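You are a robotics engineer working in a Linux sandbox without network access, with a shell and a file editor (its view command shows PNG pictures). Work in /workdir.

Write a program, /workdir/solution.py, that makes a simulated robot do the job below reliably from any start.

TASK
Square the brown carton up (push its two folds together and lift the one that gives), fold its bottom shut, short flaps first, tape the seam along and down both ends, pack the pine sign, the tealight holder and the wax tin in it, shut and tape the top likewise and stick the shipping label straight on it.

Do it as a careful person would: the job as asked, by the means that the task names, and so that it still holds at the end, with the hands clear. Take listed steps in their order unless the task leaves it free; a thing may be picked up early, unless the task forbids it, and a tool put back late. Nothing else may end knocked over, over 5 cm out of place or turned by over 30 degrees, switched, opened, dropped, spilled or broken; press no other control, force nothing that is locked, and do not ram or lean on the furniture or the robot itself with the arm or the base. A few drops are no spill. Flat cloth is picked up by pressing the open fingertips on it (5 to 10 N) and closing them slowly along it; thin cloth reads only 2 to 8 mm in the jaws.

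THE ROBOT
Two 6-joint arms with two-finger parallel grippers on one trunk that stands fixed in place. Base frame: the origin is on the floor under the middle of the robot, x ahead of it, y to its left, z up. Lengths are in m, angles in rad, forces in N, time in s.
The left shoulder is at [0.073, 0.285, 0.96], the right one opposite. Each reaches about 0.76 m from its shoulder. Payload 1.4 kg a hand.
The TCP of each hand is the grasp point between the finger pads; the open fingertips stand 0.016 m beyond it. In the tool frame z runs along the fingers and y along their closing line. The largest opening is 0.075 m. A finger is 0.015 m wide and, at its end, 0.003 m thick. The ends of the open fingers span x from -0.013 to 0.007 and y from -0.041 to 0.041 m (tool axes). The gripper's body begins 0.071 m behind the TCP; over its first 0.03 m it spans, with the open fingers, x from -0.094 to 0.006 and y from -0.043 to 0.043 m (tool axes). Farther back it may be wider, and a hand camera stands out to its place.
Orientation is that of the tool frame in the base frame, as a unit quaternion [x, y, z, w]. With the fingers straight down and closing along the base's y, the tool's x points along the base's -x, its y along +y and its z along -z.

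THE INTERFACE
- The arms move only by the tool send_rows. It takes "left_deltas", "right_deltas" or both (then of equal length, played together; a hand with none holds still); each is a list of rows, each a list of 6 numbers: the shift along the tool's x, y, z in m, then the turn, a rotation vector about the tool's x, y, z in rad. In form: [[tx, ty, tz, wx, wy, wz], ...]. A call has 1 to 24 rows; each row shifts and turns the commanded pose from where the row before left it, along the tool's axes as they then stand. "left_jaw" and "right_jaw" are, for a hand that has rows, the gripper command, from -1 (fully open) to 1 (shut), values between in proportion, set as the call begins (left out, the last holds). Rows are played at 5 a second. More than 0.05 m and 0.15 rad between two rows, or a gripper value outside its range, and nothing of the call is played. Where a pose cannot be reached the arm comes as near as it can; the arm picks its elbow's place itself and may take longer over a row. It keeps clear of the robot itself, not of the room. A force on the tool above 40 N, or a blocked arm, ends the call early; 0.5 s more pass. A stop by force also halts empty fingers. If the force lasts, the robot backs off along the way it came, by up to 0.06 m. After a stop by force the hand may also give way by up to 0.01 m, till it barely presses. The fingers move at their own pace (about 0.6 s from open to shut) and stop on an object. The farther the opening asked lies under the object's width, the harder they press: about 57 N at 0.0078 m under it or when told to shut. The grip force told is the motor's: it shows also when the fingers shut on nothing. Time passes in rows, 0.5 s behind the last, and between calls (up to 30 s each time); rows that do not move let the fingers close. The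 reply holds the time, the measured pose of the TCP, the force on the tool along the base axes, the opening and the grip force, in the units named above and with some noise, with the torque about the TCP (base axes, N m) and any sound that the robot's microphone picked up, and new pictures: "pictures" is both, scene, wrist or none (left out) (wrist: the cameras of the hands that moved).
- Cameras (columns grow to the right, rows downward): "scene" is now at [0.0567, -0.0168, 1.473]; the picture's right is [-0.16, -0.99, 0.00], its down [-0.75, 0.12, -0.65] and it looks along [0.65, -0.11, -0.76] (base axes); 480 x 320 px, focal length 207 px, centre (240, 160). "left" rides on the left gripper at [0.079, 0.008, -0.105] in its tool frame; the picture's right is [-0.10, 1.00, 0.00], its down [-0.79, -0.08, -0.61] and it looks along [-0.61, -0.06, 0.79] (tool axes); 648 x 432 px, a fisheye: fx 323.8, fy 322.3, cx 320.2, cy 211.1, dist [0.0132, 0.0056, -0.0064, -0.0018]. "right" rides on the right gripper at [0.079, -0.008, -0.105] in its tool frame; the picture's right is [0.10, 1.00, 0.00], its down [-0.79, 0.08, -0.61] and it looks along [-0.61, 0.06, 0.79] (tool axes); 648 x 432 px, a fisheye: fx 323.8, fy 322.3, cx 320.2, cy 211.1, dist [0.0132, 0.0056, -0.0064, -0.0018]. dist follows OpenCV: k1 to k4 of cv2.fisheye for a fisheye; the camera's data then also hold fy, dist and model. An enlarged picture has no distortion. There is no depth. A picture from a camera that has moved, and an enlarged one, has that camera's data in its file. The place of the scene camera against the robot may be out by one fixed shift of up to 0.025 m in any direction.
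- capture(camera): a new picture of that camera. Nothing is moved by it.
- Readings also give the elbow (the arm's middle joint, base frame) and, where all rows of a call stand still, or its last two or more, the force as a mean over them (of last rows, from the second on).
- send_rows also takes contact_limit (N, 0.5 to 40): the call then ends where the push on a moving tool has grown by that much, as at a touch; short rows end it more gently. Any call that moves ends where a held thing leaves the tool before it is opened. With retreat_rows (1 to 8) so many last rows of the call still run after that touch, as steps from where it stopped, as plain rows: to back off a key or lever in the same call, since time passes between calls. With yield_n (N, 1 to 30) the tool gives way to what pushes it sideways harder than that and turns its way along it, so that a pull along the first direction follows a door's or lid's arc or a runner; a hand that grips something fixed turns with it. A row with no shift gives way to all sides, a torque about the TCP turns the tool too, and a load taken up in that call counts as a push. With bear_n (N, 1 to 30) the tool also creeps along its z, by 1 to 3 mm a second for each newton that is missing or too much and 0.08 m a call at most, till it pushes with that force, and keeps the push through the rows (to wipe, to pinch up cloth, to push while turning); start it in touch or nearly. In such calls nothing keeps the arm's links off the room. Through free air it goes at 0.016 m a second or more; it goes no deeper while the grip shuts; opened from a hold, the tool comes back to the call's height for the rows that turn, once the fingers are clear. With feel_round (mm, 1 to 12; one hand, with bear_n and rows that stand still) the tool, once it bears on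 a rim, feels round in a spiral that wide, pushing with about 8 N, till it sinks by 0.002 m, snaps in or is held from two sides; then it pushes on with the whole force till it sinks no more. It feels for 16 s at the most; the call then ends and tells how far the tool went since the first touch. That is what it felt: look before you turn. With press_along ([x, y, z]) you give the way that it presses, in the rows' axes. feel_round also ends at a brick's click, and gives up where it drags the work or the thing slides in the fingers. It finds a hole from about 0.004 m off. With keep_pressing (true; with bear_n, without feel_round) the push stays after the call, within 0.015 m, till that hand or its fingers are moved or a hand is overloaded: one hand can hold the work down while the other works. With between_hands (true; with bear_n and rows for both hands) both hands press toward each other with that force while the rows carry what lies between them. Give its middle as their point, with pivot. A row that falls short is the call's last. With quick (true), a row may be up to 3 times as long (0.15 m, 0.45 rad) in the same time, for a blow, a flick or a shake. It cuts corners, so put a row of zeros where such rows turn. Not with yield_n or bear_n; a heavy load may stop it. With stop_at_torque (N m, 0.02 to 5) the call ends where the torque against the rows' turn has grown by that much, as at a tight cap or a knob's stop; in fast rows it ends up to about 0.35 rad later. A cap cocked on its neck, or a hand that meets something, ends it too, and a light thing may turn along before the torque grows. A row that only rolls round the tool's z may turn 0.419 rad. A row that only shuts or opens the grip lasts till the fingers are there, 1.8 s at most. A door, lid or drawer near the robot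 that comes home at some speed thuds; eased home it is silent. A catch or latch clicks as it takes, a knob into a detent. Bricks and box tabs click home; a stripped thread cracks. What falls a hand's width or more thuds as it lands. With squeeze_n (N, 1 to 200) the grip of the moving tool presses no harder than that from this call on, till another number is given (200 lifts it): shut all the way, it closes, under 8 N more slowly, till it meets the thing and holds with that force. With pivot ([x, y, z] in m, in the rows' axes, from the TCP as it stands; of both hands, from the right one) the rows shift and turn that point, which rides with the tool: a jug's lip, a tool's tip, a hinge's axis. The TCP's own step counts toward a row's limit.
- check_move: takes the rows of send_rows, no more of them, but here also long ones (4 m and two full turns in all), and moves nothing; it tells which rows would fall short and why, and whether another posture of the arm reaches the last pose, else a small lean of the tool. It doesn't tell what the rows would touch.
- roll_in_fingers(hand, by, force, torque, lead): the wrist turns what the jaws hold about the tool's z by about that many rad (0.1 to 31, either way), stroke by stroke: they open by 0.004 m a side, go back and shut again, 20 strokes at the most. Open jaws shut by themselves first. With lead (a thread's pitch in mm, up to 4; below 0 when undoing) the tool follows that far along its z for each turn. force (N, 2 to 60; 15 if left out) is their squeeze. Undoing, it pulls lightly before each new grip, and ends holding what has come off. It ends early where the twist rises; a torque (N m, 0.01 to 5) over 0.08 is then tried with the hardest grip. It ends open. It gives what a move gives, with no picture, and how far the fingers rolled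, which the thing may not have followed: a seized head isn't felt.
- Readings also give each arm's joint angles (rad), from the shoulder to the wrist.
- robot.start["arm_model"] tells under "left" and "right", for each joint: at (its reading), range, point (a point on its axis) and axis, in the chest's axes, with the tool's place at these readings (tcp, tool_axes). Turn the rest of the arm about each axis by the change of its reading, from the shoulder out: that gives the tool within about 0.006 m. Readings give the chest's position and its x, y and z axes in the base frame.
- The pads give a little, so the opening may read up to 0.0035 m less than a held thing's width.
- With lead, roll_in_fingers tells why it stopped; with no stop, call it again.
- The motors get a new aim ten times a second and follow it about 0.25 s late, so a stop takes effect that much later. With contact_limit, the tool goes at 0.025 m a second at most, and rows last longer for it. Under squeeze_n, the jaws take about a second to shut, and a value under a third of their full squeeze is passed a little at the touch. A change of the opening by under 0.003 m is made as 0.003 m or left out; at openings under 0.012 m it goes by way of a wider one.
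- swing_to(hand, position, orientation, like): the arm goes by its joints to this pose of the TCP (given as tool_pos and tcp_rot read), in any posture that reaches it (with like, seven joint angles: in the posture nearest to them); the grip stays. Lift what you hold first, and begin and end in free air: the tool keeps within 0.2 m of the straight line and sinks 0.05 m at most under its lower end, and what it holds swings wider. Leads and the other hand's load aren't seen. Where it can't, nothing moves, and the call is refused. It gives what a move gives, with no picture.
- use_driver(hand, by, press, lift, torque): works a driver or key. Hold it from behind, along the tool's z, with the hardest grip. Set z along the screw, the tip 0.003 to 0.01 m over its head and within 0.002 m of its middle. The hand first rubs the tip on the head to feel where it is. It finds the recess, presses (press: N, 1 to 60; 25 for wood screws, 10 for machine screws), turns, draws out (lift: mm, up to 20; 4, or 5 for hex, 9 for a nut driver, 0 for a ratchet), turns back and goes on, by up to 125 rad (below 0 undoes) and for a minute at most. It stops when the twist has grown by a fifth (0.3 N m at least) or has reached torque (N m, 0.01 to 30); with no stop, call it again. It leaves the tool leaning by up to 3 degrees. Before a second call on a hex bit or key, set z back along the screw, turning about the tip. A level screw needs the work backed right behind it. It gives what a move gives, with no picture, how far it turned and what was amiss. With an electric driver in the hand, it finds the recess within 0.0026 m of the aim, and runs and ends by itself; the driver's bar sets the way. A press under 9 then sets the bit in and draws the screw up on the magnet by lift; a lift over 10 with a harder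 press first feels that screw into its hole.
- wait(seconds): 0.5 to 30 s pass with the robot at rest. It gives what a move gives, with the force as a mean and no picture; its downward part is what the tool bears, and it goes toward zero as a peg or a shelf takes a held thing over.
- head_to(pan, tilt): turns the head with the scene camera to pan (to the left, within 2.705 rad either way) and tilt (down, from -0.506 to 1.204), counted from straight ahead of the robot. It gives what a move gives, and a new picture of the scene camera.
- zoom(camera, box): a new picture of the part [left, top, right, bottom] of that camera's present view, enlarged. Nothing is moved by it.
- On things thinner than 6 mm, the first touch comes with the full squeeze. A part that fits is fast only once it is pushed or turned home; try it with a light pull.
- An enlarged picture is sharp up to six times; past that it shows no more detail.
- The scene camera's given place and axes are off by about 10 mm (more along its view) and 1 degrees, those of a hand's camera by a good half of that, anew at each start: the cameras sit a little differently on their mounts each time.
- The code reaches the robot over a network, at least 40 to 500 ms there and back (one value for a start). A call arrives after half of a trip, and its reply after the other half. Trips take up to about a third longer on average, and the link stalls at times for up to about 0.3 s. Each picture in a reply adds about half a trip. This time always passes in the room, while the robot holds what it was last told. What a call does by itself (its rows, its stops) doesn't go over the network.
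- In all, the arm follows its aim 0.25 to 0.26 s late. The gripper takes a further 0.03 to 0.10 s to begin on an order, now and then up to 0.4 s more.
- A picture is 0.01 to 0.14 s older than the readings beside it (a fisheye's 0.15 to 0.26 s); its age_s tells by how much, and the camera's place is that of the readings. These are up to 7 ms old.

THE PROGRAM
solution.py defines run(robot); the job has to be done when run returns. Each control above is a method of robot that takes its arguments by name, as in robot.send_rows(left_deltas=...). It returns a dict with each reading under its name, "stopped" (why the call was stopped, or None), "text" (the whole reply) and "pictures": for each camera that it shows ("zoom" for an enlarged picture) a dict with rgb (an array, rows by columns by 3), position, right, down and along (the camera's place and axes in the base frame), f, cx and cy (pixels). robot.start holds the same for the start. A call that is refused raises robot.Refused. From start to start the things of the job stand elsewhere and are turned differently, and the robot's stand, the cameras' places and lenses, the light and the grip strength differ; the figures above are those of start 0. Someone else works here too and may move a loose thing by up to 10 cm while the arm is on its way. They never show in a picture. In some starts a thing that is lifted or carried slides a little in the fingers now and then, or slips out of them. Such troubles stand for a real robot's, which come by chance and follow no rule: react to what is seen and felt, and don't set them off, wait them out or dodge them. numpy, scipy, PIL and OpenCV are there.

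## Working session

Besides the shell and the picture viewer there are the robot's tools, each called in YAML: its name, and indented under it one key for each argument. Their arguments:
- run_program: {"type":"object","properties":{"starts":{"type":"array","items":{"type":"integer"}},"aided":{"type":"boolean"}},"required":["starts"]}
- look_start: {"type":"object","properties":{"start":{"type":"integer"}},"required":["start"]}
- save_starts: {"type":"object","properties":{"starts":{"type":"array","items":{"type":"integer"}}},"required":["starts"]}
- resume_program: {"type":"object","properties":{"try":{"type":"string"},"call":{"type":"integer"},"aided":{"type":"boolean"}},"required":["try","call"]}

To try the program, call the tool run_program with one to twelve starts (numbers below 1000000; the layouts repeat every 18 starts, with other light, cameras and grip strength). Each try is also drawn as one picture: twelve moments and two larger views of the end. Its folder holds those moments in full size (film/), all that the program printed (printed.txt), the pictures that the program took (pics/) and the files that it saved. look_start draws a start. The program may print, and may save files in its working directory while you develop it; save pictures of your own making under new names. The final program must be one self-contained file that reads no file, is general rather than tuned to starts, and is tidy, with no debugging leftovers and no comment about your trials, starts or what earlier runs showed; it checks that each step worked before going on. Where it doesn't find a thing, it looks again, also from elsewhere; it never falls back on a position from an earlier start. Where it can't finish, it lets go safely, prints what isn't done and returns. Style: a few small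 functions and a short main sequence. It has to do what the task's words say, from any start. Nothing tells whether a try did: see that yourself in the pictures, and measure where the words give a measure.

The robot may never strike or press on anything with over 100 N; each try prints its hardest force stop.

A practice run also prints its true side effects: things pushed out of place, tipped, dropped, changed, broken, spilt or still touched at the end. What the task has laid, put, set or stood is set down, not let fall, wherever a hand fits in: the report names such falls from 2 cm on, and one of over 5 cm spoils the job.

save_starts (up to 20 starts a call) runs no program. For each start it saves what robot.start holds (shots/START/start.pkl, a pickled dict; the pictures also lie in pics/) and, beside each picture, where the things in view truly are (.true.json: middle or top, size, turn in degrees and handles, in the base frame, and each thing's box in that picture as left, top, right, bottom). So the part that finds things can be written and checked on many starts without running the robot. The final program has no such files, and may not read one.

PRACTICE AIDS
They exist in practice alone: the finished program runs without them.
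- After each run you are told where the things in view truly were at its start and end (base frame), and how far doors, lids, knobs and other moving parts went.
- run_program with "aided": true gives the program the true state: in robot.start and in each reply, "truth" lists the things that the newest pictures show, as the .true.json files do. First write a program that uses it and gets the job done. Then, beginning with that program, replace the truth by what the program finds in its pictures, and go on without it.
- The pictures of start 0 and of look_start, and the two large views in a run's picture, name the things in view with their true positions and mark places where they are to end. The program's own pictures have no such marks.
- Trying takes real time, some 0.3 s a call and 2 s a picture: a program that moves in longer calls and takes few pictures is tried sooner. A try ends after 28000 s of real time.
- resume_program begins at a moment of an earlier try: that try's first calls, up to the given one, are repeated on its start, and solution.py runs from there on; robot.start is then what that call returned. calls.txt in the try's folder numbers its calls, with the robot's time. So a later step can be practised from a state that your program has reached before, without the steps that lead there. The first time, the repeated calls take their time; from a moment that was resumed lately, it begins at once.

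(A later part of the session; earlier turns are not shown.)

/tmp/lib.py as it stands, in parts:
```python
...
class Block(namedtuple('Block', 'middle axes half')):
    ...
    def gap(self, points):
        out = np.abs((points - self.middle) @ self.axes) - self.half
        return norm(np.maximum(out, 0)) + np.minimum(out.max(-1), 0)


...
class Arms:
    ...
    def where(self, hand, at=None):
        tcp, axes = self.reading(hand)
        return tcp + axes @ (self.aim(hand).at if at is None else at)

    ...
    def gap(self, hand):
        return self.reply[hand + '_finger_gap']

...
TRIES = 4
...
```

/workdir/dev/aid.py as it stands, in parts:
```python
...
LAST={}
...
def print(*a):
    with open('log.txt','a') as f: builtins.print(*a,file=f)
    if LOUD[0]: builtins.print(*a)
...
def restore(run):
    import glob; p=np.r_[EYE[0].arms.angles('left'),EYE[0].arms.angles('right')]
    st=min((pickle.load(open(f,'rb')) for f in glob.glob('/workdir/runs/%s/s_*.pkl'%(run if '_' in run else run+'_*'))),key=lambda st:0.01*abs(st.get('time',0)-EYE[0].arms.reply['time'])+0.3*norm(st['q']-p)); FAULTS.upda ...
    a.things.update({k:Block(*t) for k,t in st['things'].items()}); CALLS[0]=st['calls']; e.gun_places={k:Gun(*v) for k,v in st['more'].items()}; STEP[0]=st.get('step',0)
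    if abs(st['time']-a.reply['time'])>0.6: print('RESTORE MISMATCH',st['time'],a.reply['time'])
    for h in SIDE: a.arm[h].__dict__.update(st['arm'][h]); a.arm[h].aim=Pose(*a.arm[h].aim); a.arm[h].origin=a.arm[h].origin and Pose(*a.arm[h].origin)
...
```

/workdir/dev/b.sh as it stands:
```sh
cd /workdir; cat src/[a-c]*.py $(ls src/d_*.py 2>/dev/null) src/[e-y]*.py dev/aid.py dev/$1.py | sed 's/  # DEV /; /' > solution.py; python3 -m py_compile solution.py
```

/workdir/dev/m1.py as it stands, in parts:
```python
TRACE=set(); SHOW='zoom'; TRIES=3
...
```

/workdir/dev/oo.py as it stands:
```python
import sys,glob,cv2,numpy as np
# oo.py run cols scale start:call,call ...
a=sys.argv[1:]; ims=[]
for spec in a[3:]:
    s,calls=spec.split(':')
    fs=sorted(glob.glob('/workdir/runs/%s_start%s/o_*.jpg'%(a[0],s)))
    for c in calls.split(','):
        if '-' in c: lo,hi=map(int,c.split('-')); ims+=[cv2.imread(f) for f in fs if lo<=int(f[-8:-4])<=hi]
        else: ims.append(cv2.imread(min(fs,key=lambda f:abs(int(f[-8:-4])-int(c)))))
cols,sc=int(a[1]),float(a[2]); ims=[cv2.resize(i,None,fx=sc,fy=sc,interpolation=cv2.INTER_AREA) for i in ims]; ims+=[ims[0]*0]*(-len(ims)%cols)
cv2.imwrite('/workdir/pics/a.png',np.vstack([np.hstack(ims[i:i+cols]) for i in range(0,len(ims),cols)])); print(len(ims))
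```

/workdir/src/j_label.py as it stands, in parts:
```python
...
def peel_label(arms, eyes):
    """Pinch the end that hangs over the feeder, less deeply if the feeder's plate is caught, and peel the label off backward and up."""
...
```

```bash
cd /workdir && sed -n 15,75p src/d_find.py; sed -n 145,185p src/d_head.py | cut -c1-170; cat dev/m3.py; grep -n "LABEL" src/c_things.py
```

```text
def slab(size, foot):
    """The shape, by (x, y, yaw), of a block that stands at height foot."""
    return lambda x: solid(box_faces(standing(x, size, foot)))


def feeder(board, overhang=0.0):
    """The label feeder on the black board; the label overhangs it toward the robot."""
    return Block(board.middle + board.axes @ [0.096 - overhang / 2, 0.072, 0.045], board.axes, np.array([0.055 + overhang / 2, 0.06, 0.0375]))


def board_and_feeder(x):
    board = standing(x, BLACK_BOARD, TABLE)
    return solid(np.vstack([box_faces(board), box_faces(feeder(board))]))


def square(middle, axes, side):
    return np.array([(middle - axes @ [side / 2, side / 2, 0], side * axes[:, 0], side * axes[:, 1])])


def good_shape(name, size, foot):
    def shape(x):
        block = standing(x, size, foot)
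        top = block.middle + block.half[2] * UP
        if name == 'wax tin':
            rim, height = ring(top, block.axes, 0.028, 16), 2 * block.half[2] * UP
            wall = np.concatenate([ring(top, block.axes, 0.027, 16), np.tile(-height, (16, 1, 1))], 1)
            return np.vstack([wall, square(top, block.axes, 0.039)]), np.vstack([rim, rim - [height, ZERO]])
        return solid(box_faces(block), ring(top, block.axes, 0.0204) if size == GOODS['tealight holder'] else NOTHING)
    return shape


def gun_shape(gun):
    def top(point, z):
        return gun.roller + gun.axes @ (point + z * UP)

    handle = box_faces(Block(top(np.array([-0.231, 0.033, 0]), 0), gun.axes, np.array([0.064, 0.01, 0.018])))
    rings = [ring(top(point, z), gun.axes, radius)
             for point, z, radius in ((ROLL, 0.026, 0.053), (ROLL, 0.026, 0.0375), (ROLL, 0.029, 0.0145), (ZERO, 0.0275, ROLLER))]
    return np.vstack([handle, square(top(ROLL, 0.026), gun.axes, 0.04)]), np.vstack([sides(handle), *rings])


def lying_gun(x):
    """The gun on its board, by (x, y, yaw) of its roll."""
    return Gun(np.array([x[0], x[1], BOARD + 0.029]) - yawed(x[2]) @ ROLL, yawed(x[2]))


def hanging_label(x):
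    """The label's shape by (x, y, yaw, z) of its held end, and by how it is rolled, is pitched and droops."""
    axes = yawed(x[2]) @ turn(AHEAD, x[4])
    runs, width = [LABEL[0] / 3 * axes @ turn(LEFT, x[5] + k * x[6])[:, 0] for k in (0, 0.7, 1)], LABEL[1] * axes[:, 1]
    corners = np.cumsum([x[[0, 1, 3]] - width / 2, *runs[:2]], 0)
    faces = np.array([(corner, run, width) for corner, run in zip(corners, runs)])
    return faces, sides(faces)[[*range(7), 11]]


def leaflet(x):
    axes = yawed(x[2]) @ turn(LEFT, 30.5)
    return Block(on_table(x) + axes @ [0.1, 0, 0.154], axes, np.array([0.1, 0.211, 0.151]))


        for aside in (0.5, 0.12):
            self.arms.park('right', aside=aside)
            if any(sought(board.middle + y * LEFT, 0.2, confined) for y, confined in ((0, True), (0, False), (0.25, False))):
                return self.things[name]
        raise Trouble(f'the {name} is not found')

    def label(self):
        """The label on its feeder; its x points away from the robot."""
        was, shape = self.things.get('label', self.things['feeder']), slab(LABEL, LABEL_HEIGHT)
        view = self.look(was.middle, 0.15)
        x = fit(view, shape, 'white', [*view.peak('white', LABEL_HEIGHT, 0.07, was.middle, (0.11, 0.11))[:2], yaw_of(was.axes[:, 0])], 0.024, 15)
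        shown, edges, coloured = view.quality(shape(x), 'white')  # DEV overlay(view, 'label q%.2f %.2f %.2f' % (shown, edges, coloured), shape(x)); print('label', x)
        expect(shown > 0.3 and edges > 0.15 and coloured > 0.5, 'the label is not found')
        self.things['label'] = standing(x, LABEL, LABEL_HEIGHT)
        self.fed_label = self.fed_label or self.things['label']
        return self.things['label']

    def label_waits(self):
        with contextlib.suppress(Trouble):
            return self.label()

    def held_label(self, tcp, axes):
        """The middle of the hanging label's free end, and the way that it points."""
        view, edge = self.look(tcp + 0.05 * axes[:, 2], 0.11, with_load=False), tcp - 0.004 * axes[:, 2]
        x = np.array([*edge[:2], yaw_of(axes[:, 2]), edge[2], 0, -np.degrees(np.arcsin(axes[2, 2])), 20])
        x = view.search(hanging_label, x, view.paint('white'), 0.02, 10, 0.004)[0]
        x = view.refine(hanging_label, x, [0.01, 0.01, 4, 0.003, 3, 5, 10], (8, 6, 3, 2))
        shown, edges, coloured = view.quality(hanging_label(x), 'white')  # DEV overlay(view, 'held q%.2f %.2f %.2f' % (shown, edges, coloured), hanging_label(x)); print(
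        expect(edges > 0.15 and coloured > 0.4, 'the label is not seen in the hand')
        start, run = hanging_label(x)[1][-1]
        return start + run / 2, x[2]

    def stuck_label(self, place):
        """By how much the label that lies near a place on the carton is askew."""
        view, shape = self.look(place, 0.12), slab(LABEL, place[2] - 0.002)
        x = fit(view, shape, 'white', [*place[:2], self.box.yaw + 90], 0.04, 20)  # DEV overlay(view, 'stuck q%.2f %.2f %.2f' % view.quality(shape(x), 'white'), shape(x))
        expect(view.quality(shape(x), 'white')[2] > 0.5, 'the label is not on the carton')
        return x[2] - 90 - self.box.yaw

    def foresee_gun(self, gun):
        self.lying_gun, self.things['gun'] = gun, gun.block()
LOUD=[1]; TRIES=1; TRACE={'pinches'}; SHOW='left'; FORCES=True
def main(arms,eyes):
    restore('240_start342')
    l=eyes.label()
    peek(arms,'left',l.middle+np.array([-0.05,0.17,0.0]),l.middle+np.array([-0.04,0,-0.01]))
    arms.park()
    peel_label(arms,eyes)
115:LABEL = (0.114, 0.076, 0.0002)
```

```bash
cd /workdir && cat src/b_arms.py | cut -c1-200
```

```text
# ---------------------------------------------------------------- the arms

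LOW = np.array([-2.5, -1.536, 0.3, -1.536, -1.536, -2.059])
HIGH = np.array([2.5, 2.059, 3.054, 1.536, 1.536, 2.059])
EASY_LOW = np.where(np.arange(6) == 2, 0.8, LOW)  # a straighter elbow makes the joints' friction read as a large force
DRAG = np.array([0.005, 0.016, 0.019, 0.02, 0.018, 0.013])
STIFFNESS = np.array([80.0, 80, 80, 10, 10, 10])
PLATE = Block(np.array([-0.04, 0, 0.875]), np.eye(3), np.array([0.2, 0.42, 0.022]))
PALM = [(x, y, -0.085, 0.016) for x in (-0.08, -0.044, -0.008) for y in (-0.035, 0, 0.035)]
PALM += [(0.085, 0, -0.112, 0.022), (0.04, 0, -0.12, 0.01), (-0.044, 0, -0.11, 0.03), (-0.044, 0, -0.166, 0.03)]
FINGER = np.array([(-0.044, 0.034, -0.068, 0.014), (-0.032, 0.021, -0.046, 0.014), (-0.018, 0.008, -0.022, 0.011)])
BODY_BALLS = 11 + len(PALM) + 2 * len(FINGER) + 2


# How far each arm's six joints and its shoulder are from what the robot takes them to be; see Eyes.gauge_arms.
AS_TOLD = np.zeros(9)
FAULTS = dict.fromkeys(SIDE, AS_TOLD)


def shoulder(hand, fault):
    return fault[6:] + [0.06, 0.3 * SIDE[hand], 0.96]


def chain(hand, q, fault=None):
    """The tool's place and axes, and points along the arm, for the motors' angles q."""
    fault = FAULTS[hand] if fault is None else fault
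    yaw, lift, elbow, pitch, side, roll = np.moveaxis(q + fault[:6], -1, 0)[..., None]
    out = np.cos(yaw) * AHEAD + np.sin(yaw) * LEFT

    def ray(angle):
        return np.cos(angle) * out + np.sin(angle) * UP

    fore = np.pi / 2 - lift - elbow
    points = [shoulder(hand, fault) + 0.02 * out]
    for length, angle in ((0.264, fore + elbow), (0.06, fore + np.pi / 2), (0.245, fore), (0.074, fore - pitch)):
        points.append(points[-1] + length * ray(angle))
    z = np.cos(side) * ray(fore - pitch) + np.sin(side) * np.cross(UP, out)
    under = ray(fore - pitch - np.pi / 2)
    x = np.cos(roll) * under + np.sin(roll) * np.cross(z, under)
    return points[-1] + 0.044 * x + 0.1662 * z, np.stack([x, np.cross(z, x), z], -1), points


def solve(hand, tcp, axes, fault=None):
    """The motors' angles for a pose, and by how much the tightest joint keeps within its range."""
    fault = FAULTS[hand] if fault is None else fault
    x, z = axes[..., 0], axes[..., 2]
    w = tcp - 0.1662 * z - 0.044 * x - shoulder(hand, fault)
    out = unit(w * [1, 1, 0])
    side = np.arcsin(np.clip((z * np.cross(UP, out)).sum(-1), -1, 1))
    dip = np.arctan2(-z[..., 2], (z * out).sum(-1))
    r, h = norm(w[..., :2]) - 0.02 - 0.074 * np.cos(dip), w[..., 2] + 0.074 * np.sin(dip)
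    a, b, d = 0.264, np.hypot(0.245, 0.06), np.hypot(r, h)
    upper = np.arctan2(h, r) + np.arccos(np.clip((a * a + d * d - b * b) / (2 * a * d), -1, 1))
    fore = np.arctan2(h - a * np.sin(upper), r - a * np.cos(upper)) - np.arctan2(0.06, 0.245)
    under = -np.sin(dip)[..., None] * out - np.cos(dip)[..., None] * UP
    roll = np.arctan2((x * np.cross(z, under)).sum(-1), (x * under).sum(-1))
    q = np.stack([np.arctan2(w[..., 1], w[..., 0]), np.pi / 2 - upper, upper - fore, dip + fore, side, roll], -1) - fault[:6]
    return q, np.minimum(np.minimum(q - LOW, HIGH - q).min(-1), 10 * (a + b - d))


def joints(hand, poses):
    return solve(hand, np.array([p.tcp for p in poses]), np.array([p.axes for p in poses]))


def jacobian(hand, q, at):
    tcp, axes, _ = chain(hand, q + 1e-4 * np.eye(7, 6))
    points = tcp + axes @ at
    return (points[:6] - points[6]) / 1e-4


def sag(hand, q):
    """How far the joints hang below their motors, by their play and under the arm's weight."""
    tcp, axes, (root, elbow, bend, wrist, knuckle) = chain(hand, q + 1e-4 * np.eye(7, 6))
    energy = (7.4 * (root + elbow) + 4.9 * (bend + wrist) + 3.9 * (wrist + knuckle) + 7.8 * (tcp + axes @ [-0.035, 0, -0.105])) @ UP
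    torque = (energy[6] - energy[:6]) / 1e-4
    return 0.06 * torque / STIFFNESS + 0.004 * np.tanh(torque / 0.1)


def balls(hand, q, opening=0.0, held=(), fault=None):
    """Balls (x, y, z, radius) that fill the arm, the hand and what it holds, all but the fingertips."""
    tcp, axes, (root, elbow, bend, wrist, knuckle) = chain(hand, q, fault)
    fingers = [(FINGER + [0, opening / 2, 0, 0]) * [1, k, 1, 1] for k in (-1, 1)]
    tool = np.vstack([PALM, *fingers, np.reshape(held, (-1, 4))])
    links = [(root, elbow, k, 0.042) for k in (0.4, 0.7, 1)] + [(bend, wrist, k / 6, 0.037) for k in range(7)]
    links += [(wrist, knuckle, 0.6, 0.042)]
    middles = np.concatenate([np.stack([a + k * (b - a) for a, b, k, _ in links], -2),
                              tcp[..., None, :] + tool[:, :3] @ np.swapaxes(axes, -1, -2)], -2)
    radii = np.broadcast_to([link[3] for link in links] + list(tool[:, 3]), middles.shape[:-1])
    return np.concatenate([middles, radii[..., None]], -1)


def apart(a, b):
    a, b = a[..., :, None, :], b[..., None, :, :]
    return (norm(a[..., :3] - b[..., :3]) - a[..., 3] - b[..., 3]).min((-1, -2))


class Arm:
    """One soft arm. It is led ahead of its joints' friction and bent by the force that is wanted."""

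    def __init__(self, name, q):
        self.name = name
        self.opening = 0.075
        self.take()
        self.restart(q)

    def pose(self, q):
        return chain(self.name, q + sag(self.name, q))[:2]

    def restart(self, q, sure=False):
        tcp, axes = self.pose(q)
        self.command, self.aim, self.sure = chain(self.name, q, AS_TOLD)[:2], Pose(tcp + axes @ TIP, axes), sure
        self.lead, self.bias = np.zeros(6), ZERO

    def take(self, held=(), weight=0.0, weight_at=ZERO, origin=None):
        """Note the load, as balls in the tool's axes, and the pose in which it was taken."""
        self.held, self.weight, self.weight_at, self.origin = held, weight, weight_at, origin

    def balls(self, q):
        tips = [(-0.003, k * self.opening / 2, 0.008, 0.01) for k in (-1, 1)]
        return balls(self.name, q, self.opening, [*tips, *self.held])

    def row(self, aim):
        """Step the command toward aim, and give that step as a row."""
        before, q = joints(self.name, [self.aim, aim])[0]
        self.aim, self.lead = aim, np.clip(self.lead + 8 * (q - before), -DRAG, DRAG)
        torque = jacobian(self.name, q, aim.at) @ aim.force + self.weight * jacobian(self.name, q, self.weight_at) @ UP
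        q = solve(self.name, aim.tcp + self.bias, aim.axes)[0] - sag(self.name, q) + self.lead + torque / STIFFNESS
        tcp, axes, _ = chain(self.name, np.clip(q, LOW + 0.02, HIGH - 0.02), AS_TOLD)
        p, R = self.command
        shift, spin = R.T @ (tcp - p), Rot.from_matrix(R.T @ axes).as_rotvec()
        k = 1 / max(1, norm(shift) / 0.049, norm(spin) / 0.148)
        self.command = p + k * R @ shift, R @ Rot.from_rotvec(k * spin).as_matrix()
        return [float(k * v) for v in (*shift, *spin)]


def of_hand(value, hand):
    return value.get(hand) if isinstance(value, dict) else value


def between(a, b, k):
    start = a.tcp + a.axes @ b.at
    spin = Rot.from_matrix(a.axes.T @ b.axes).as_rotvec()
    return Pose(start + k * (b.point - start), a.axes @ Rot.from_rotvec(k * spin).as_matrix(),
                a.force + k * (b.force - a.force), b.at)


def row_count(a, b, step):
    shift = norm(a.tcp + a.axes @ b.at - b.point) / step
    spin = Rot.from_matrix(a.axes.T @ b.axes).magnitude() / min(0.13, 0.06 + 3 * step)
    return int(np.ceil(max(1, shift, spin, norm(b.force - a.force) / 2.5) - 1e-6))


class Arms:
    """Both arms, the newest readings, and the things that the arms have to keep clear of."""

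    def __init__(self, robot):
        self.robot, self.reply, self.things, self.heard = robot, robot.start, {}, set()
        self.arm = {hand: Arm(hand, self.angles(hand)) for hand in SIDE}
        self.chance = np.random.default_rng(0)

    def angles(self, hand):
        return solve(hand, np.array(self.reply[hand + '_tool_pos']), Rot.from_quat(self.reply[hand + '_tcp_rot']).as_matrix(), AS_TOLD)[0]

    def reading(self, hand):
        return self.arm[hand].pose(self.angles(hand))

    def aim(self, hand):
        return self.arm[hand].aim

    def where(self, hand, at=None):
        tcp, axes = self.reading(hand)
        return tcp + axes @ (self.aim(hand).at if at is None else at)

    def lag(self, hand):
        return self.aim(hand).point - self.where(hand)

    def held_up(self, hand):
        return (self.where(hand, ZERO) - self.aim(hand).tcp)[2]

    def span(self):
        return norm(self.where('left') - self.where('right'))

    def gap(self, hand):
        return self.reply[hand + '_finger_gap']

    def body(self, hand):
        return self.arm[hand].balls(self.angles(hand))

    def move(self, step=0.03, rest=0, opening=None, **ways):
        """Lead each named hand through its pose or list of poses; two hands keep in step."""
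        ways, aims = {h: [self.aim(h)] + ([w] if isinstance(w, Pose) else list(w)) for h, w in ways.items()}, []
        for i in range(1, min(map(len, ways.values()))):
            count = max(row_count(w[i - 1], w[i], step) for w in ways.values())
            aims += [{hand: between(w[i - 1], w[i], (k + 1) / count) for hand, w in ways.items()} for k in range(count)]
        aims += aims[-1:] * rest
        jaws = {hand: of_hand(opening, hand) for hand in ways if of_hand(opening, hand) is not None}
        for hand, width in jaws.items():
            self.arm[hand].opening = width
        while aims:
            aims = aims[self.play(aims[:24], jaws):]

    def play(self, aims, jaws):
        """Send one row for each of the aims, and tell how many were played. That open fingers lose touch is no trouble."""
        arms = [self.arm[hand] for hand in aims[0]]
        self.reply = self.robot.send_rows(**{arm.name + '_deltas': [arm.row(aim[arm.name]) for aim in aims] for arm in arms},
                                          **{hand + '_jaw': 1 - width / 0.0375 for hand, width in jaws.items()})
        self.heard.update(re.findall(r'\w+', ' '.join(re.findall(r'^heard.*', self.reply['text'], re.M))))
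        short = re.findall(r'(\w+) hand out of reach.*?: row ([\d, ]+).*?short by ([\d.]+)', self.reply['text'])
        if not self.reply['stopped'] and all(len(rows.split()) * float(by) < 0.015 for _, rows, by in short):
            for hand, _, _ in short:
                self.arm[hand].sure = False
            return len(aims)
        lost = re.search(r'row (\d+) \((\w+) hand\): the held thing left', self.reply['stopped'] or '')
        if lost and lost[2] in SIDE and self.arm[lost[2]].opening > 0:
            for hand, arm in self.arm.items():
                arm.command, arm.aim = chain(hand, self.angles(hand), AS_TOLD)[:2], aims[:int(lost[1])][-1].get(hand, arm.aim)
            return int(lost[1])
        for hand, arm in self.arm.items():
            arm.sure = False
            if lost or arm in arms:
                arm.restart(self.angles(hand))
        raise Trouble('the arm was stopped: ' + (self.reply['stopped'] or 'out of reach'))

    def grip(self, **openings):
        self.move(rest=4, opening=openings, **{hand: self.aim(hand) for hand in openings})

    def trim(self, hand, *directions):
        """Make up for what the hand lags behind its aim, in all directions or in the given ones."""
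        lag, arm = self.lag(hand), self.arm[hand]
        arm.bias = np.clip(arm.bias + 0.8 * (sum(d * (d @ lag) for d in directions) if directions else lag), -0.03, 0.03)

    def reach(self, step=0.012, **poses):
        """Move hands through free air to their poses, and make up for what they fall short."""
        self.move(step=step, rest=1, **poses)
        for _ in range(2):
            if max(norm(self.lag(hand)) for hand in poses) < 0.005:
                return
            for hand in poses:
                self.trim(hand)
            self.move(rest=2, **poses)

    def clearance(self, body, ignore=()):
        middles, radii = body[..., :3], body[..., 3]
        gaps = [thing.gap(middles) for name, thing in self.things.items() if name not in ignore]
        gaps = np.min([middles[..., 2] - TABLE, PLATE.gap(middles), *gaps], 0) - radii
        return np.minimum(gaps.min(-1), apart(body[..., :2, :], body[..., 11:, :]))

    def room(self, ignore=(), opening=0.0, **ways):
        """How much room (m) the arms have in the tightest of these poses; a joint near its end counts as tight."""
        rooms, bodies = [], []
        for hand, poses in ways.items():
            q, margin = joints(hand, poses)
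            width = of_hand(opening, hand)
            bodies.append(balls(hand, q, width, self.arm[hand].held))
            believed = balls(hand, q, width, fault=AS_TOLD)
            rooms += [margin.min() / 6, self.clearance(bodies[-1], ignore).min(), (PLATE.gap(believed[..., :3]) - believed[..., 3]).min()]
        return min(rooms + [apart(*bodies).min() + 0.01] if len(bodies) == 2 else rooms)

    def route(self, hand, goal, other, ignore):
        """Joint angles along a smooth way to goal that keeps clear of the things and of the other arm's way."""
        arm, t = self.arm[hand], np.linspace(0, 1, len(other))[:, None]
        a, b = np.clip(joints(hand, [arm.aim, goal])[0], LOW, HIGH)
        low = np.min([a, b, EASY_LOW], 0)

        def way(bends):
            return np.clip(a + t * (b - a) + 3 * t * (1 - t) * ((1 - t) * bends[:, :1] + t * bends[:, 1:]), low, HIGH)

        def shortfall(bends):
            body = arm.balls(way(bends))
            gaps = np.minimum(self.clearance(body, ignore), apart(body[..., 5::2, :], other[..., 5::2, :]) - 0.015)
            need = np.minimum(gaps[0, 0] + 0.12 * t.T, gaps[0, -1] + 0.12 * (1 - t.T))
            return np.maximum(np.minimum(need, 0.03) - gaps, 0).max(1)

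        raised = np.array([joints(hand, [pose.back(0.02).moved(by * UP) for pose in (arm.aim, goal)])[0] for by in (0.05, 0.12)])
        tries = np.concatenate([np.zeros((1, 2, 6)), raised - [(2 * a + b) / 3, (a + 2 * b) / 3]])
        for spread in (0.35, 0.35, 0.25, 0.25, 0.15, 0.15, 0.1, 0.1):
            best = tries[None, np.argmin(100 * shortfall(tries) + 0.2 * norm(tries).sum(1))]
            if shortfall(best)[0] < 0.002:
                break
            tries = np.concatenate([best, best + spread * self.chance.normal(size=(100, 2, 6))])
        return way(best)[0]

    def travel(self, opening=None, ignore=(), **goals):
        """Bring hands through free air to their goals, and settle them there."""
        for hand in goals:
            self.arm[hand].opening = max(self.arm[hand].opening, of_hand(opening, hand) or 0)
            if not self.arm[hand].sure:
                self.resume(hand)
        bodies, ways = {hand: np.repeat(self.body(hand)[None], 17, 0) for hand in SIDE}, {}
        for hand, goal in goals.items():
            ways[hand] = self.route(hand, goal, bodies[OTHER[hand]], ignore)
            bodies[hand] = self.arm[hand].balls(ways[hand])
            self.arm[hand].bias = ZERO
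        stride = max(np.abs(np.diff(q, axis=0)).max() for q in ways.values())
        every = max(k for k in (1, 2, 4) if k == 1 or k * stride < 0.12)
        for hand, q in ways.items():
            tcp, axes, _ = chain(hand, q[every:-1:every])
            ways[hand] = [Pose(p, R, ZERO, ZERO) for p, R in zip(tcp, axes)] + [goals[hand]]
        self.move(step=0.045, rest=1, opening=opening, **ways)
        for hand in goals:
            self.trim(hand)

    def resume(self, hand):
        """Tell the arm its pose anew, as the command is not known after a stop."""
        q = np.clip(self.angles(hand), LOW + 0.02, HIGH - 0.02)
        tcp, axes, _ = chain(hand, q, AS_TOLD)
        with contextlib.suppress(self.robot.Refused):
            self.reply = self.robot.swing_to(hand=hand, position=tcp.tolist(), orientation=Rot.from_matrix(axes).as_quat().tolist())
            self.arm[hand].restart(q, sure=True)

    def withdraw(self, *hands, by=0.04):
        """Ease off, and draw the fingers back and up out of the work."""
        aims = {hand: self.aim(hand).pushing(ZERO) for hand in hands}
        self.move(step=0.015, **{hand: [aim, aim.back(by).moved(0.4 * by * UP)] for hand, aim in aims.items()})

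    def set_down(self, hand, pose, opening, above=0.045):
        """Lower the load at a pose till it is borne, and let it go."""
        self.travel(**{hand: pose.moved(above * UP)})
        for height in (0.022, 0.011, 0.002, -0.007):
            self.move(step=0.006, rest=1, **{hand: pose.moved(height * UP)})  # DEV log(self, 'down %.0f held up %.0f F%s' % (1000 * height, 1000 * self.held_up(hand), fmt(self.reply[hand + '_force'])
            if self.held_up(hand) > 0.006:
                break
        pose = pose.moved((height + self.held_up(hand) - 0.002) * UP)
        self.arm[hand].take()
        self.move(**{hand: pose})
        self.grip(**{hand: opening})
        self.move(step=0.02, **{hand: pose.back(0.08)})

    def park(self, *hands, aside=0.5):
        """Take hands up and aside, out of the head's view."""
        self.travel(**{h: Pose(np.array([0.22, aside * SIDE[h], 0.975]), down(np.interp(aside, [0.1, 0.5], [-45, 50]) * SIDE[h])) for h in hands or SIDE})


def down(yaw=0.0):
    """Fingers straight down, the hand's camera on the side that is nearest at yaw 0."""
    return yawed(yaw) @ np.diag([-1.0, 1, -1])


def in_step(*moments):
    return {hand: [moment[hand] for moment in moments] for hand in moments[0]}


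def best(score, *choices):
    """The combination of choices that scores highest; of equals, the first."""
    return max(itertools.product(*choices), key=lambda c: score(*c))
```

```bash
cd /workdir && cat dev/aid.py | cut -c1-220
```

```text
# ======== development only: truth-backed eyes, logging ========
import pickle, os
np.set_printoptions(precision=3, suppress=True, linewidth=160)
def carton_fit(th):
    def model(x):
        K=Rot.from_rotvec(x[3:6]).as_matrix(); H,L,W=K.T; a=x[6]; d=-np.cos(a)*L+np.sin(a)*W; n=np.sin(a)*L+np.cos(a)*W; o=x[:3]
        side={'front':(o-0.075*d-0.00175*W,L,0.051),'back':(o+0.075*d+0.00175*W,-L,0.051),'left':(o+0.105*L+0.00175*n,d,0.047),'right':(o-0.105*L-0.00175*n,-d,0.047)}
        r=[]
        for k,(p,ax,h) in side.items():
            t=th.get('brown carton %s wall'%k)
            if t: r+=[*(p-t['centre']),*(0.1*(H+t['axis'])),0.1*(a-np.radians(180-t['now'] if k=='back' else t['now']))]
            for e,sg in (('bottom',1),('top',-1)):
                t=th.get('brown carton %s %s flap'%(k,e))
                if t: r+=[*(p-sg*h*H-t['pivot']),*(0.1*(sg*ax-t['axis']))]
        return r+[1e-5*(a-np.pi/2)]*7
    top=None
    for b in (0,1.57,-1.57,3.0):
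        s=least_squares(model,[0.4,0,0.82,0,b,0,1.4])
        if top is None or s.cost<top.cost: top=s
        if top.cost<2e-5: break
    x=top.x
    return x[:3],Rot.from_rotvec(x[3:6]).as_matrix(),np.degrees(x[6])
def true_carton(th,old):
    o,K,a=carton_fit(th); yaw=yaw_of(K[:,1])-90; H=yawed(yaw).T@K[:,0]
    pitch=np.degrees(np.arctan2(-H[2],H[0])); turns=int(round(pitch/90))%4
    foot=on_table(o+(0.075*cos(a)*K[:,1] if turns==0 else 0))
    names={1:('front bottom','back bottom','left bottom','right bottom'),3:('back top','front top','left top','right top')}.get(turns)
    flaps=tuple(th.get('brown carton %s flap'%n,{'now':old.flaps[i]})['now'] for i,n in enumerate(names)) if names else (0,0,0,0)
    box=Carton(foot,yaw,turns,a,flaps)
    return box,(wrap(pitch,90),np.degrees(np.arcsin(K[2,1])),o[2]-box.middle[2])
def true_gun(t,G0):
    c=np.array(t['centre']); d=np.array(t['handles'][0])-c
    def f(w):
        G=Rot.from_rotvec(w).as_matrix()@G0; n=G[:,0]
        return [*((G@[-0.0935,-0.017,0]-d)/0.0005),(np.degrees(np.arccos(np.clip(G[2,2],-1,1)))-t['tilt'])/0.3,*(0.02*w),wrap(yaw_of(n)-t['yaw'])/0.5]
    G=yawed(t['yaw']) if t['tilt']<3 else Rot.from_rotvec(least_squares(f,np.zeros(3)).x).as_matrix()@G0
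    return Gun(c+G@[0.1415,-0.0505,0],G)
def true_block(t):
    lo,hi=t['foot_top_z']; return Block(np.array([*t['centre'][:2],(lo+hi)/2]),yawed(t['yaw']),np.array([*t['size'][:2],hi-lo])/2)
LAST={}
def overlay(v,name,*shapes):
    im=(v.picture['rgb']*(0.65+0.35*v.open)[...,None]).astype(np.uint8)
    for s in shapes:
        for u in v.project(Sketch(s,v.eye,0.005).points): cv2.circle(im,tuple(int(k) for k in np.round(u)),0,(0,255,255),-1)
    cv2.putText(im,'%d %s'%(CALLS[0],name),(4,14),0,0.5,(255,255,0),1); cv2.imwrite('o_%04d.jpg'%CALLS[0],im[...,::-1])
def show_box(b): return '%d (%.3f %.3f) y%.0f a%.0f%s'%(b.turns,*b.foot[:2],b.yaw,b.skew,np.round(b.flaps).astype(int) if b.turns%2 else '')
class DevEyes(Eyes):
    said=None
    def look(s,*a,**k):
        s.view=v=Eyes.look(s,*a,**k); import sys; pic=dict(v.picture); pic['rgb']=cv2.imencode('.png',pic['rgb'])[1]
        with open('data.pkl','ab') as f:
            pickle.dump(dict(tag=sys._getframe(1).f_code.co_name,call=CALLS[0],pic=pic,truth=LAST.get('truth'),mount=s.mount.copy(),box=s.box and tuple(s.box),hidden=s.hidden(k.get('with_load',True)),
                whole=None if s.whole.picture is getattr(s,'kept',None) else s.whole.picture,pose={h:s.arms.reading(h) for h in SIDE},things={k:tuple(t) for k,t in s.things.items()}),f)
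        s.kept=s.whole.picture; return v
    def th(s): return {t['name']:t for t in LAST.get('truth') or []}
    def shows_carton(s,view,box,plainly):
        ok=Eyes.shows_carton(s,view,box,plainly); q=view.quality(solid(box.faces()),'card'); overlay(view,show_box(box)+' q%.2f %.2f %.2f'%q,solid(box.faces())); text='BOX '+show_box(box); th=s.th()
        if sum('wall' in n or 'flap' in n for n in th)>=4:
            t,off=true_carton(th,box); e=1000*(box.foot-t.foot)[:2]
            if t.turns!=box.turns or np.abs(e).max()>6 or abs(t.yaw-box.yaw)>2.5 or abs(t.skew-box.skew)>2.5 or np.abs(np.subtract(t.flaps,box.flaps)).max()>6: text+=' TRUE '+show_box(t)
            if max(abs(off[0]),abs(off[1]))>2.5: text+=' OFF %.0f %.0f'%off[:2]
        else: text+=' ?'
        if not ok or q[1]<0.13: text+=' Q %.2f %.2f %.2f'%q
        if not ok or s.said is None or s.said.turns!=box.turns or norm(s.said.foot-box.foot)>0.004 or np.abs(carton_numbers(s.said)-carton_numbers(box)).max()>2.5 or 'TRUE' in text: log(s.arms,text)
        s.said=box; return ok
    def gun(s):
        try: g=Eyes.gun(s)
        except Trouble: overlay(s.view,'no gun'); raise
        overlay(s.view,'gun q%.2f %.2f %.2f'%s.view.quality(gun_shape(g),'red'),gun_shape(g)); t=s.th().get('red tape gun')
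        if t and norm(g.roller-true_gun(t,g.axes).roller)>0.007: log(s.arms,'gun err %s tilt %s'%(np.round(1000*(g.roller-true_gun(t,g.axes).roller)),t['tilt']))
        return g
    def held_gun(s,guess):
        try: g=Eyes.held_gun(s,guess)
        except Trouble: overlay(s.view,'no held gun',gun_shape(guess)); raise
        overlay(s.view,'held q%.2f %.2f %.2f'%s.view.quality(gun_shape(g),'red'),gun_shape(g)); t=s.th().get('red tape gun')
        log(s.arms,'held gun off %s %s true %s'%(np.round(1000*(g.roller-guess.roller)),np.degrees(Rot.from_matrix(g.axes@guess.axes.T).as_rotvec()).round(),np.round(1000*(true_gun(t,g.axes).roller-guess.roller)) if t el
        return g
import builtins
LOUD=[False]
def print(*a):
    with open('log.txt','a') as f: builtins.print(*a,file=f)
    if LOUD[0]: builtins.print(*a)
def say(*a):
    print(*a)
    if not LOUD[0]: builtins.print(*a)
def troubled(arms,eyes,title,trouble):
    import traceback; tb=traceback.extract_tb(trouble.__traceback__)
    say('#%d T %s: %s'%(CALLS[0],'>'.join(f.name for f in tb[1:] if f.name not in ('g','expect','move','traced_move','call')),str(trouble)[:110])); save()
    if eyes.whole is not None: overlay(eyes.look(eyes.box.middle+0.04*UP,0.27),'trouble')
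def steps(arms,eyes,last=99):
    while STEP[0]<min(last+1,len(STEPS)):
        log(arms,'STEP %d %s'%(STEP[0],STEPS[STEP[0]][0])); save()
        if not attempt(arms,eyes,*STEPS[STEP[0]]): say('FAILED step',STEP[0],'#%d'%CALLS[0]); return
        STEP[0]+=1
    save(); say('DONE to step',STEP[0]-1,'#%d'%CALLS[0])
def log(arms,text): print('%4.0f #%d %s'%(arms.reply['time'],CALLS[0],text))
CALLS=[0]
class Counted:
    def __init__(s,r): s._r=r; s.start=r.start; s.Refused=r.Refused
    def __getattr__(s,n):
        def call(**k):
            CALLS[0]+=1; r=getattr(s._r,n)(**k); LAST['truth']=r.get('truth')
            extra=[l for l in r.get('text','').split('\n') if l and not l.startswith(('time','left','right','chest','head','stops so far','stopped in','picture','zoom','truth'))]
            extra+=[l.replace('out of reach, approached as far as the arm can:','') for l in r.get('text','').split('\n') if 'out of reach' in l]
            if extra and n=='send_rows': print('     #%d'%CALLS[0],' | '.join(extra)[:150])
            return r
        return call
def traced(name):
    f=globals()[name]
    def g(arms,*a,**k):
        log(arms,'> '+name); save(); return f(arms,*a,**k)
    g.__name__=name; globals()[name]=g
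for n in 'lay_out push_folds press_over shift stand_up lay_down ease_short_flaps fold_short_flaps shut_long_flaps crease_long_flap tow pick_gun tack run_strip pick_good draw_near stow_good peel_label lay_label rub_label 
CROP=np.s_[80:293,160:480]; ONLY=None; TRACE=set(); SHOW='wrist'; FORCES=False; SPLIT=0; LOCAL=False
def fmt(v): return '('+' '.join('%d'%round(k) for k in v)+')'
_move=Arms.move
def move(s,*a,**k):
    import sys; fr=sys._getframe(1); name=fr.f_code.co_name
    n=min([len(k[h]) if isinstance(k[h],list) else 1 for h in SIDE if h in k])
    if name in TRACE and SPLIT and n>SPLIT:
        for i in range(0,n,SPLIT): traced_move(s,name,*a,**{**k,'rest':k.get('rest',0) if i+SPLIT>=n else 0,**{h:k[h][i:i+SPLIT] for h in SIDE if h in k}})
    else: traced_move(s,name,*a,**k)
def traced_move(s,name,*a,**k):
    _move(s,*a,**k)
    if name in TRACE:
        hands=[h for h in SIDE if h in k]; text=' '.join('%s%s%s'%(h[0].upper(),fmt(1000*s.lag(h)),'F'+fmt(s.reply[h+'_force']) if FORCES else '') for h in hands); th={}
        for h in ([h for h in hands if ONLY in (None,h)] if SHOW=='wrist' else [SHOW] if SHOW in ('zoom','left','right') else []):
            if h=='zoom': v=EYE[0].look(np.mean([s.aim(h).point for h in hands],0),0.16); im=v.picture['rgb'].copy()
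            else: r=s.robot.capture(camera=h); im=cv2.resize(r['pictures'][h]['rgb'][CROP],(480,320),interpolation=cv2.INTER_CUBIC); im=(255*(im/255)**0.7).astype(np.uint8)
            th.update({t['name']:t for t in LAST['truth'] or []})
            cv2.putText(im,'%d %s %s'%(CALLS[0],name,h),(4,14),0,0.5,(255,255,0),1); cv2.imwrite('o_%04d.jpg'%CALLS[0],im[...,::-1])
        if sum('wall' in n or 'flap' in n for n in th)>=2:
            t,off=true_carton(th,EYE[0].box); text+=' T '+show_box(t)+(' OFF %.0f %.0f %.3f'%off if max(abs(off[0]),abs(off[1]),500*abs(off[2]))>2.5 else '')
            if LOCAL:
                o,K,_=carton_fit(th); text+=' in '+' '.join(fmt(1000*K.T@(s.where(h)-o))+fmt(100*K.T@s.reading(h)[1][:,2]) for h in hands)
            elif t.turns==0: text+=''.join(' %s%.0f'%(''.join(w[0] for w in n.split()[2:4]),v['now']) for n,v in th.items() if 'flap' in n and abs(v['now'])>1)
        if 'red tape gun' in th and len(s.arm['left'].held):
            b=EYE[0].box; g0=MORE.get('hold',WORK_HOLD).gun(*s.reading('left')); g=true_gun(th['red tape gun'],g0.axes)
            text+=' G%s rot%s apart %.0f'%(fmt(1000*(g.roller-b.top)@b.axes),fmt(np.degrees(Rot.from_matrix(g.axes@g0.axes.T).as_rotvec())@b.axes),1000*apart(s.body('left'),s.body('right')))
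        log(s,' .%s %s'%(name[:5],text))
Arms.move=move; EYE=[]
_play=Arms.play
def play(s,aims,jaws):
    import sys; n=_play(s,aims,jaws)
    for h in aims[0]:
        p,R=s.arm[h].command; tcp,A,_=chain(h,s.angles(h),AS_TOLD)
        if norm(p-tcp)>0.032 or norm(s.reply[h+'_force'])>15+norm(s.aim(h).force):
            with open('defl.txt','a') as f: builtins.print(CALLS[0],sys._getframe(4).f_code.co_name,h,'%.0f %.2f %.1f %.1f'%(1000*norm(p-tcp),Rot.from_matrix(R.T@A).magnitude(),norm(s.aim(h).force),norm(s.reply[h+'_force
    return n
Arms.play=play
_route=Arms.route
def route(s,hand,goal,other,ignore):
    q=_route(s,hand,goal,other,ignore); b=s.arm[hand].balls(q); g=np.minimum(s.clearance(b,ignore),apart(b,other))
    if g.min()<min(0.012,g[0]-0.004,g[-1]-0.004): print('     #%d ROUTE'%CALLS[0],hand,np.round(1000*g[::2]).astype(int))
    return q
Arms.route=route
_row=Arm.row
def row(s,aim):
    q,m=joints(s.name,[aim])
    if m[0]<-0.03 and CALLS[0]!=getattr(s,'warned',None): s.warned=CALLS[0]; print('     #%d REACH'%CALLS[0],s.name,aim.point,q[0].round(1),m.round(2))
    return _row(s,aim)
Arm.row=row

STEP=[0]
def save(name=None):
    e=EYE[0]; a=e.arms
    if e.whole is None: return
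    st=dict(e={k:(tuple(v) if isinstance(v,tuple) else v) for k,v in e.__dict__.items() if k in('mount','box','site','table_edge','lying_gun','label_side','pan','lifted')},whole=e.whole.picture,
        things={k:tuple(t) for k,t in a.things.items()},arm={h:{k:(tuple(v) if k in ('aim','origin') and v is not None else v) for k,v in a.arm[h].__dict__.items()} for h in SIDE},calls=CALLS[0],time=a.reply['time'],at=n
        more={k:tuple(v) for k,v in e.gun_places.items()},step=STEP[0],faults=dict(FAULTS),q=np.r_[a.angles('left'),a.angles('right')])
    pickle.dump(st,open('s_%d.pkl'%CALLS[0],'wb'))
    if name: log(a,'saved '+name)
MORE={}
def restore(run):
    import glob; p=np.r_[EYE[0].arms.angles('left'),EYE[0].arms.angles('right')]
    st=min((pickle.load(open(f,'rb')) for f in glob.glob('/workdir/runs/%s/s_*.pkl'%(run if '_' in run else run+'_*'))),key=lambda st:0.01*abs(st.get('time',0)-EYE[0].arms.reply['time'])+0.3*norm(st['q']-p)); FAULTS.upda
    a.things.update({k:Block(*t) for k,t in st['things'].items()}); CALLS[0]=st['calls']; e.gun_places={k:Gun(*v) for k,v in st['more'].items()}; STEP[0]=st.get('step',0)
    if abs(st['time']-a.reply['time'])>0.6: print('RESTORE MISMATCH',st['time'],a.reply['time'])
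    for h in SIDE: a.arm[h].__dict__.update(st['arm'][h]); a.arm[h].aim=Pose(*a.arm[h].aim); a.arm[h].origin=a.arm[h].origin and Pose(*a.arm[h].origin)
def run(robot):
    import traceback
    robot=Counted(robot); arms=Arms(robot)
    EYE.append(EYES(robot,arms))
    try: main(arms,EYE[0])
    except Trouble as e: say('#%d TROUBLE %s'%(CALLS[0],e))
    except Exception: say(traceback.format_exc()[-700:])
    robot.head_to(pan=2.5,tilt=-0.4)
EYES=DevEyes

def peek(arms,hand,eye,target,name='peek'):
    """wrist camera at eye looking at target"""
    c=np.array([0.079,0,-0.105]); v=unit(np.array([-0.61,0,0.79])); C=frame(v,np.array([0.79,0,0.61])); best_=None
    for spin in range(0,360,20):
        R=frame(target-eye,UP+0.01*AHEAD)@yawed(spin)@C.T; p=Pose(eye,R,ZERO,c); r=arms.room(opening=0,**{hand:[p]})
        if best_ is None or r>best_[0]: best_=r,p
    if best_[0]<0: print('peek no room',best_[0]); return
    arms.travel(opening=0,**{hand:best_[1]}); im=arms.robot.capture(camera=hand)['pictures'][hand]['rgb']; im=cv2.resize(im[56:376,84:564],(480,320)); im=(255*(im/255)**0.7).astype(np.uint8)
    cv2.putText(im,'%d %s %s'%(CALLS[0],name,hand),(4,14),0,0.5,(255,255,0),1); cv2.imwrite('o_%04d.jpg'%CALLS[0],im[...,::-1])
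def ends(arms,eyes):
    b=eyes.box
    for h in SIDE: peek(arms,h,b.top+SIDE[h]*0.27*b.along+0.12*UP-0.05*b.across,b.top+SIDE[h]*0.105*b.along-0.03*UP)
    arms.park()
```

```bash
cd /workdir && cat > dev/m3.py <<'E'
LOUD=[1]; TRIES=1; TRACE={'pinches','peel_label'}; SHOW='left'; FORCES=True
_tm=traced_move
def traced_move(s,name,*a,**k):
    _tm(s,name,*a,**k)
    if name in TRACE:
        t={t['name']:t for t in LAST['truth'] or []}.get('shipping label')
        if t: print('      label',t['centre'],t['yaw'],t['tilt'],t['foot_top_z'],'tip',s.where('left'),'gap',s.gap('left'))
def main(arms,eyes):
    restore('243_start369')
    peel_label(arms,eyes)
E
sh dev/b.sh m3
```

```text
(no output)
```

resume_program:
  try: "243_start369"
  call: 608
  aided: true

```text
start 369: the program ran to its end; ended at 1118 s after 20 calls; force stops 0; side effects: order label is still touched; picture: runs/244_start369/film.png
truly, at the start (base frame, m): pine sign middle [0.41, -0.355, 0.764], turned 16.0 degrees; brown carton inside top [0.332, -0.01, 0.818], turned -88.0 degrees; tealight holder middle [0.489, -0.459, 0.775], turned 10.0 degrees; wax tin middle [0.394, -0.484, 0.769], turned 14.0 degrees; shipping label middle [0.566, 0.392, 0.83], turned -89.0 degrees; brown carton left bottom flap middle [0.29, 0.019, 0.748], turned to 0.0 degrees (shut 90.0, open 0.0); brown carton front bottom flap middle [0.288, -0.012, 0.742], turned to 0.0 degrees (shut 90.0, open 0.0); brown carton left wall middle [0.375, 0.022, 0.748], turned to 2.0 degrees (shut 90.0, open 0.0); brown carton left top flap middle [0.46, 0.024, 0.748], turned to 0.0 degrees (shut 90.0, open 0.0); brown carton back bottom flap middle [0.293, -0.161, 0.751], turned to 0.0 degrees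 (shut 90.0, open 0.0); brown carton front top flap middle [0.465, -0.006, 0.742], turned to 0.0 degrees (shut 90.0, open 0.0); brown carton back wall middle [0.381, -0.158, 0.751], turned to 178.0 degrees (shut 90.0, open 0.0); brown carton right bottom flap middle [0.297, -0.191, 0.744], turned to -0.0 degrees (shut 90.0, open 0.0); brown carton right wall middle [0.382, -0.189, 0.744], turned to 2.0 degrees (shut 90.0, open 0.0); red work board middle [0.428, -0.423, 0.747], turned 14.0 degrees; brown carton back top flap middle [0.47, -0.155, 0.751], turned to 0.0 degrees (shut 90.0, open 0.0)
truly, at the end (base frame, m): brown carton middle [0.451, -0.016, 0.792], turned -121.0 degrees; shipping label middle [0.512, 0.384, 0.94], turned -92.0 degrees; label feeder middle [0.592, 0.393, 0.792], turned -89.0 degrees; red tape gun middle [0.502, 0.254, 0.784], turned 0.0 degrees; black work board middle [0.502, 0.319, 0.747], turned -89.0 degrees; red work board middle [0.428, -0.423, 0.747], turned 14.0 degrees
truly, parts that move: brown carton left bottom flap turns from 90 (shut) to 0 (open) degrees: 0 at the start, -43.8 to 172 on the way, 89.7 at the end; brown carton front bottom flap turns from 90 (shut) to 0 (open) degrees: 0 at the start, 0 to 90.5 on the way, 90 at the end; brown carton left wall turns from 90 (shut) to 0 (open) degrees: 2 at the start, 2 to 135 on the way, 91.7 at the end; brown carton left top flap turns from 90 (shut) to 0 (open) degrees: 0 at the start, -69.5 to 172 on the way, 94.1 at the end; brown carton back bottom flap turns from 90 (shut) to 0 (open) degrees: 0 at the start, -9.2 to 90.4 on the way, 90 at the end; brown carton front top flap turns from 90 (shut) to 0 (open) degrees: 0 at the start, -1.9 to 90.5 on the way,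 90.4 at the end; brown carton back wall turns from 90 (shut) to 0 (open) degrees: 178 at the start, 45 to 178 on the way, 88.3 at the end; brown carton right bottom flap turns from 90 (shut) to 0 (open) degrees: -0 at the start, -45 to 172 on the way, 89.7 at the end
1098 #606 > peel_label
label [0.572 0.394 0.526]
label [0.571 0.394 0.494]
label [0.572 0.395 0.438]
label [0.571 0.394 0.646]
1105 #613  .peel_ L(-1 -1 -3)F(-7 -1 4) T 3 (0.386 0.025) y-31 a91[90 90 94 90]
      label [0.566, 0.392, 0.83] -89.0 0 [0.829, 0.831] tip [0.502 0.395 0.848] gap 0.0398
1107 #615  .pinch L(-1 0 -1)F(-7 -2 4) T 3 (0.386 0.025) y-31 a91[90 90 94 90]
      label [0.566, 0.392, 0.83] -89.0 0 [0.829, 0.831] tip [0.522 0.394 0.831] gap 0.0398
1108 #617  .pinch L(-2 -1 -1)F(-5 -1 3) T 3 (0.386 0.025) y-31 a91[90 90 94 90]
      label [0.566, 0.392, 0.83] -89.0 0 [0.83, 0.831] tip [0.523 0.395 0.831] gap 0.0127
1108 #617 pinched (-2 -1 -1) gap 0.0127
1110 #619  .pinch L(2 0 6)F(-3 0 -4) T 3 (0.386 0.025) y-31 a91[90 90 94 90]
      label [0.566, 0.392, 0.83] -89.0 0 [0.83, 0.831] tip [0.521 0.394 0.829] gap 0.0058
1110 #619 pinched (2 0 6) gap 0.0058
1111 #621  .pinch L(-5 -2 -8)F(-3 0 -2) T 3 (0.386 0.025) y-31 a91[90 90 94 90]
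      label [0.577, 0.391, 0.842] -91.0 4 [0.83, 0.854] tip [0.534 0.396 0.851] gap 0.0
1111 #621 pinched (-5 -2 -8) gap 0.0
1113 #623  .peel_ L(-2 1 5)F(8 2 -4) T 3 (0.386 0.025) y-31 a91[90 90 94 90]
      label [0.544, 0.384, 0.849] -91.0 18 [0.83, 0.868] tip [0.501 0.392 0.865] gap 0.0
1115 #625  .peel_ L(-4 0 0)F(1 -1 -4) T 3 (0.386 0.025) y-31 a91[90 90 94 90]
      label [0.515, 0.385, 0.943] -92.0 45 [0.903, 0.982] tip [0.485 0.393 0.98 ] gap 0.0
```

```bash
cd /workdir && python3 dev/oo.py 244 3 1.0 369:613-625
```

```text
9
```

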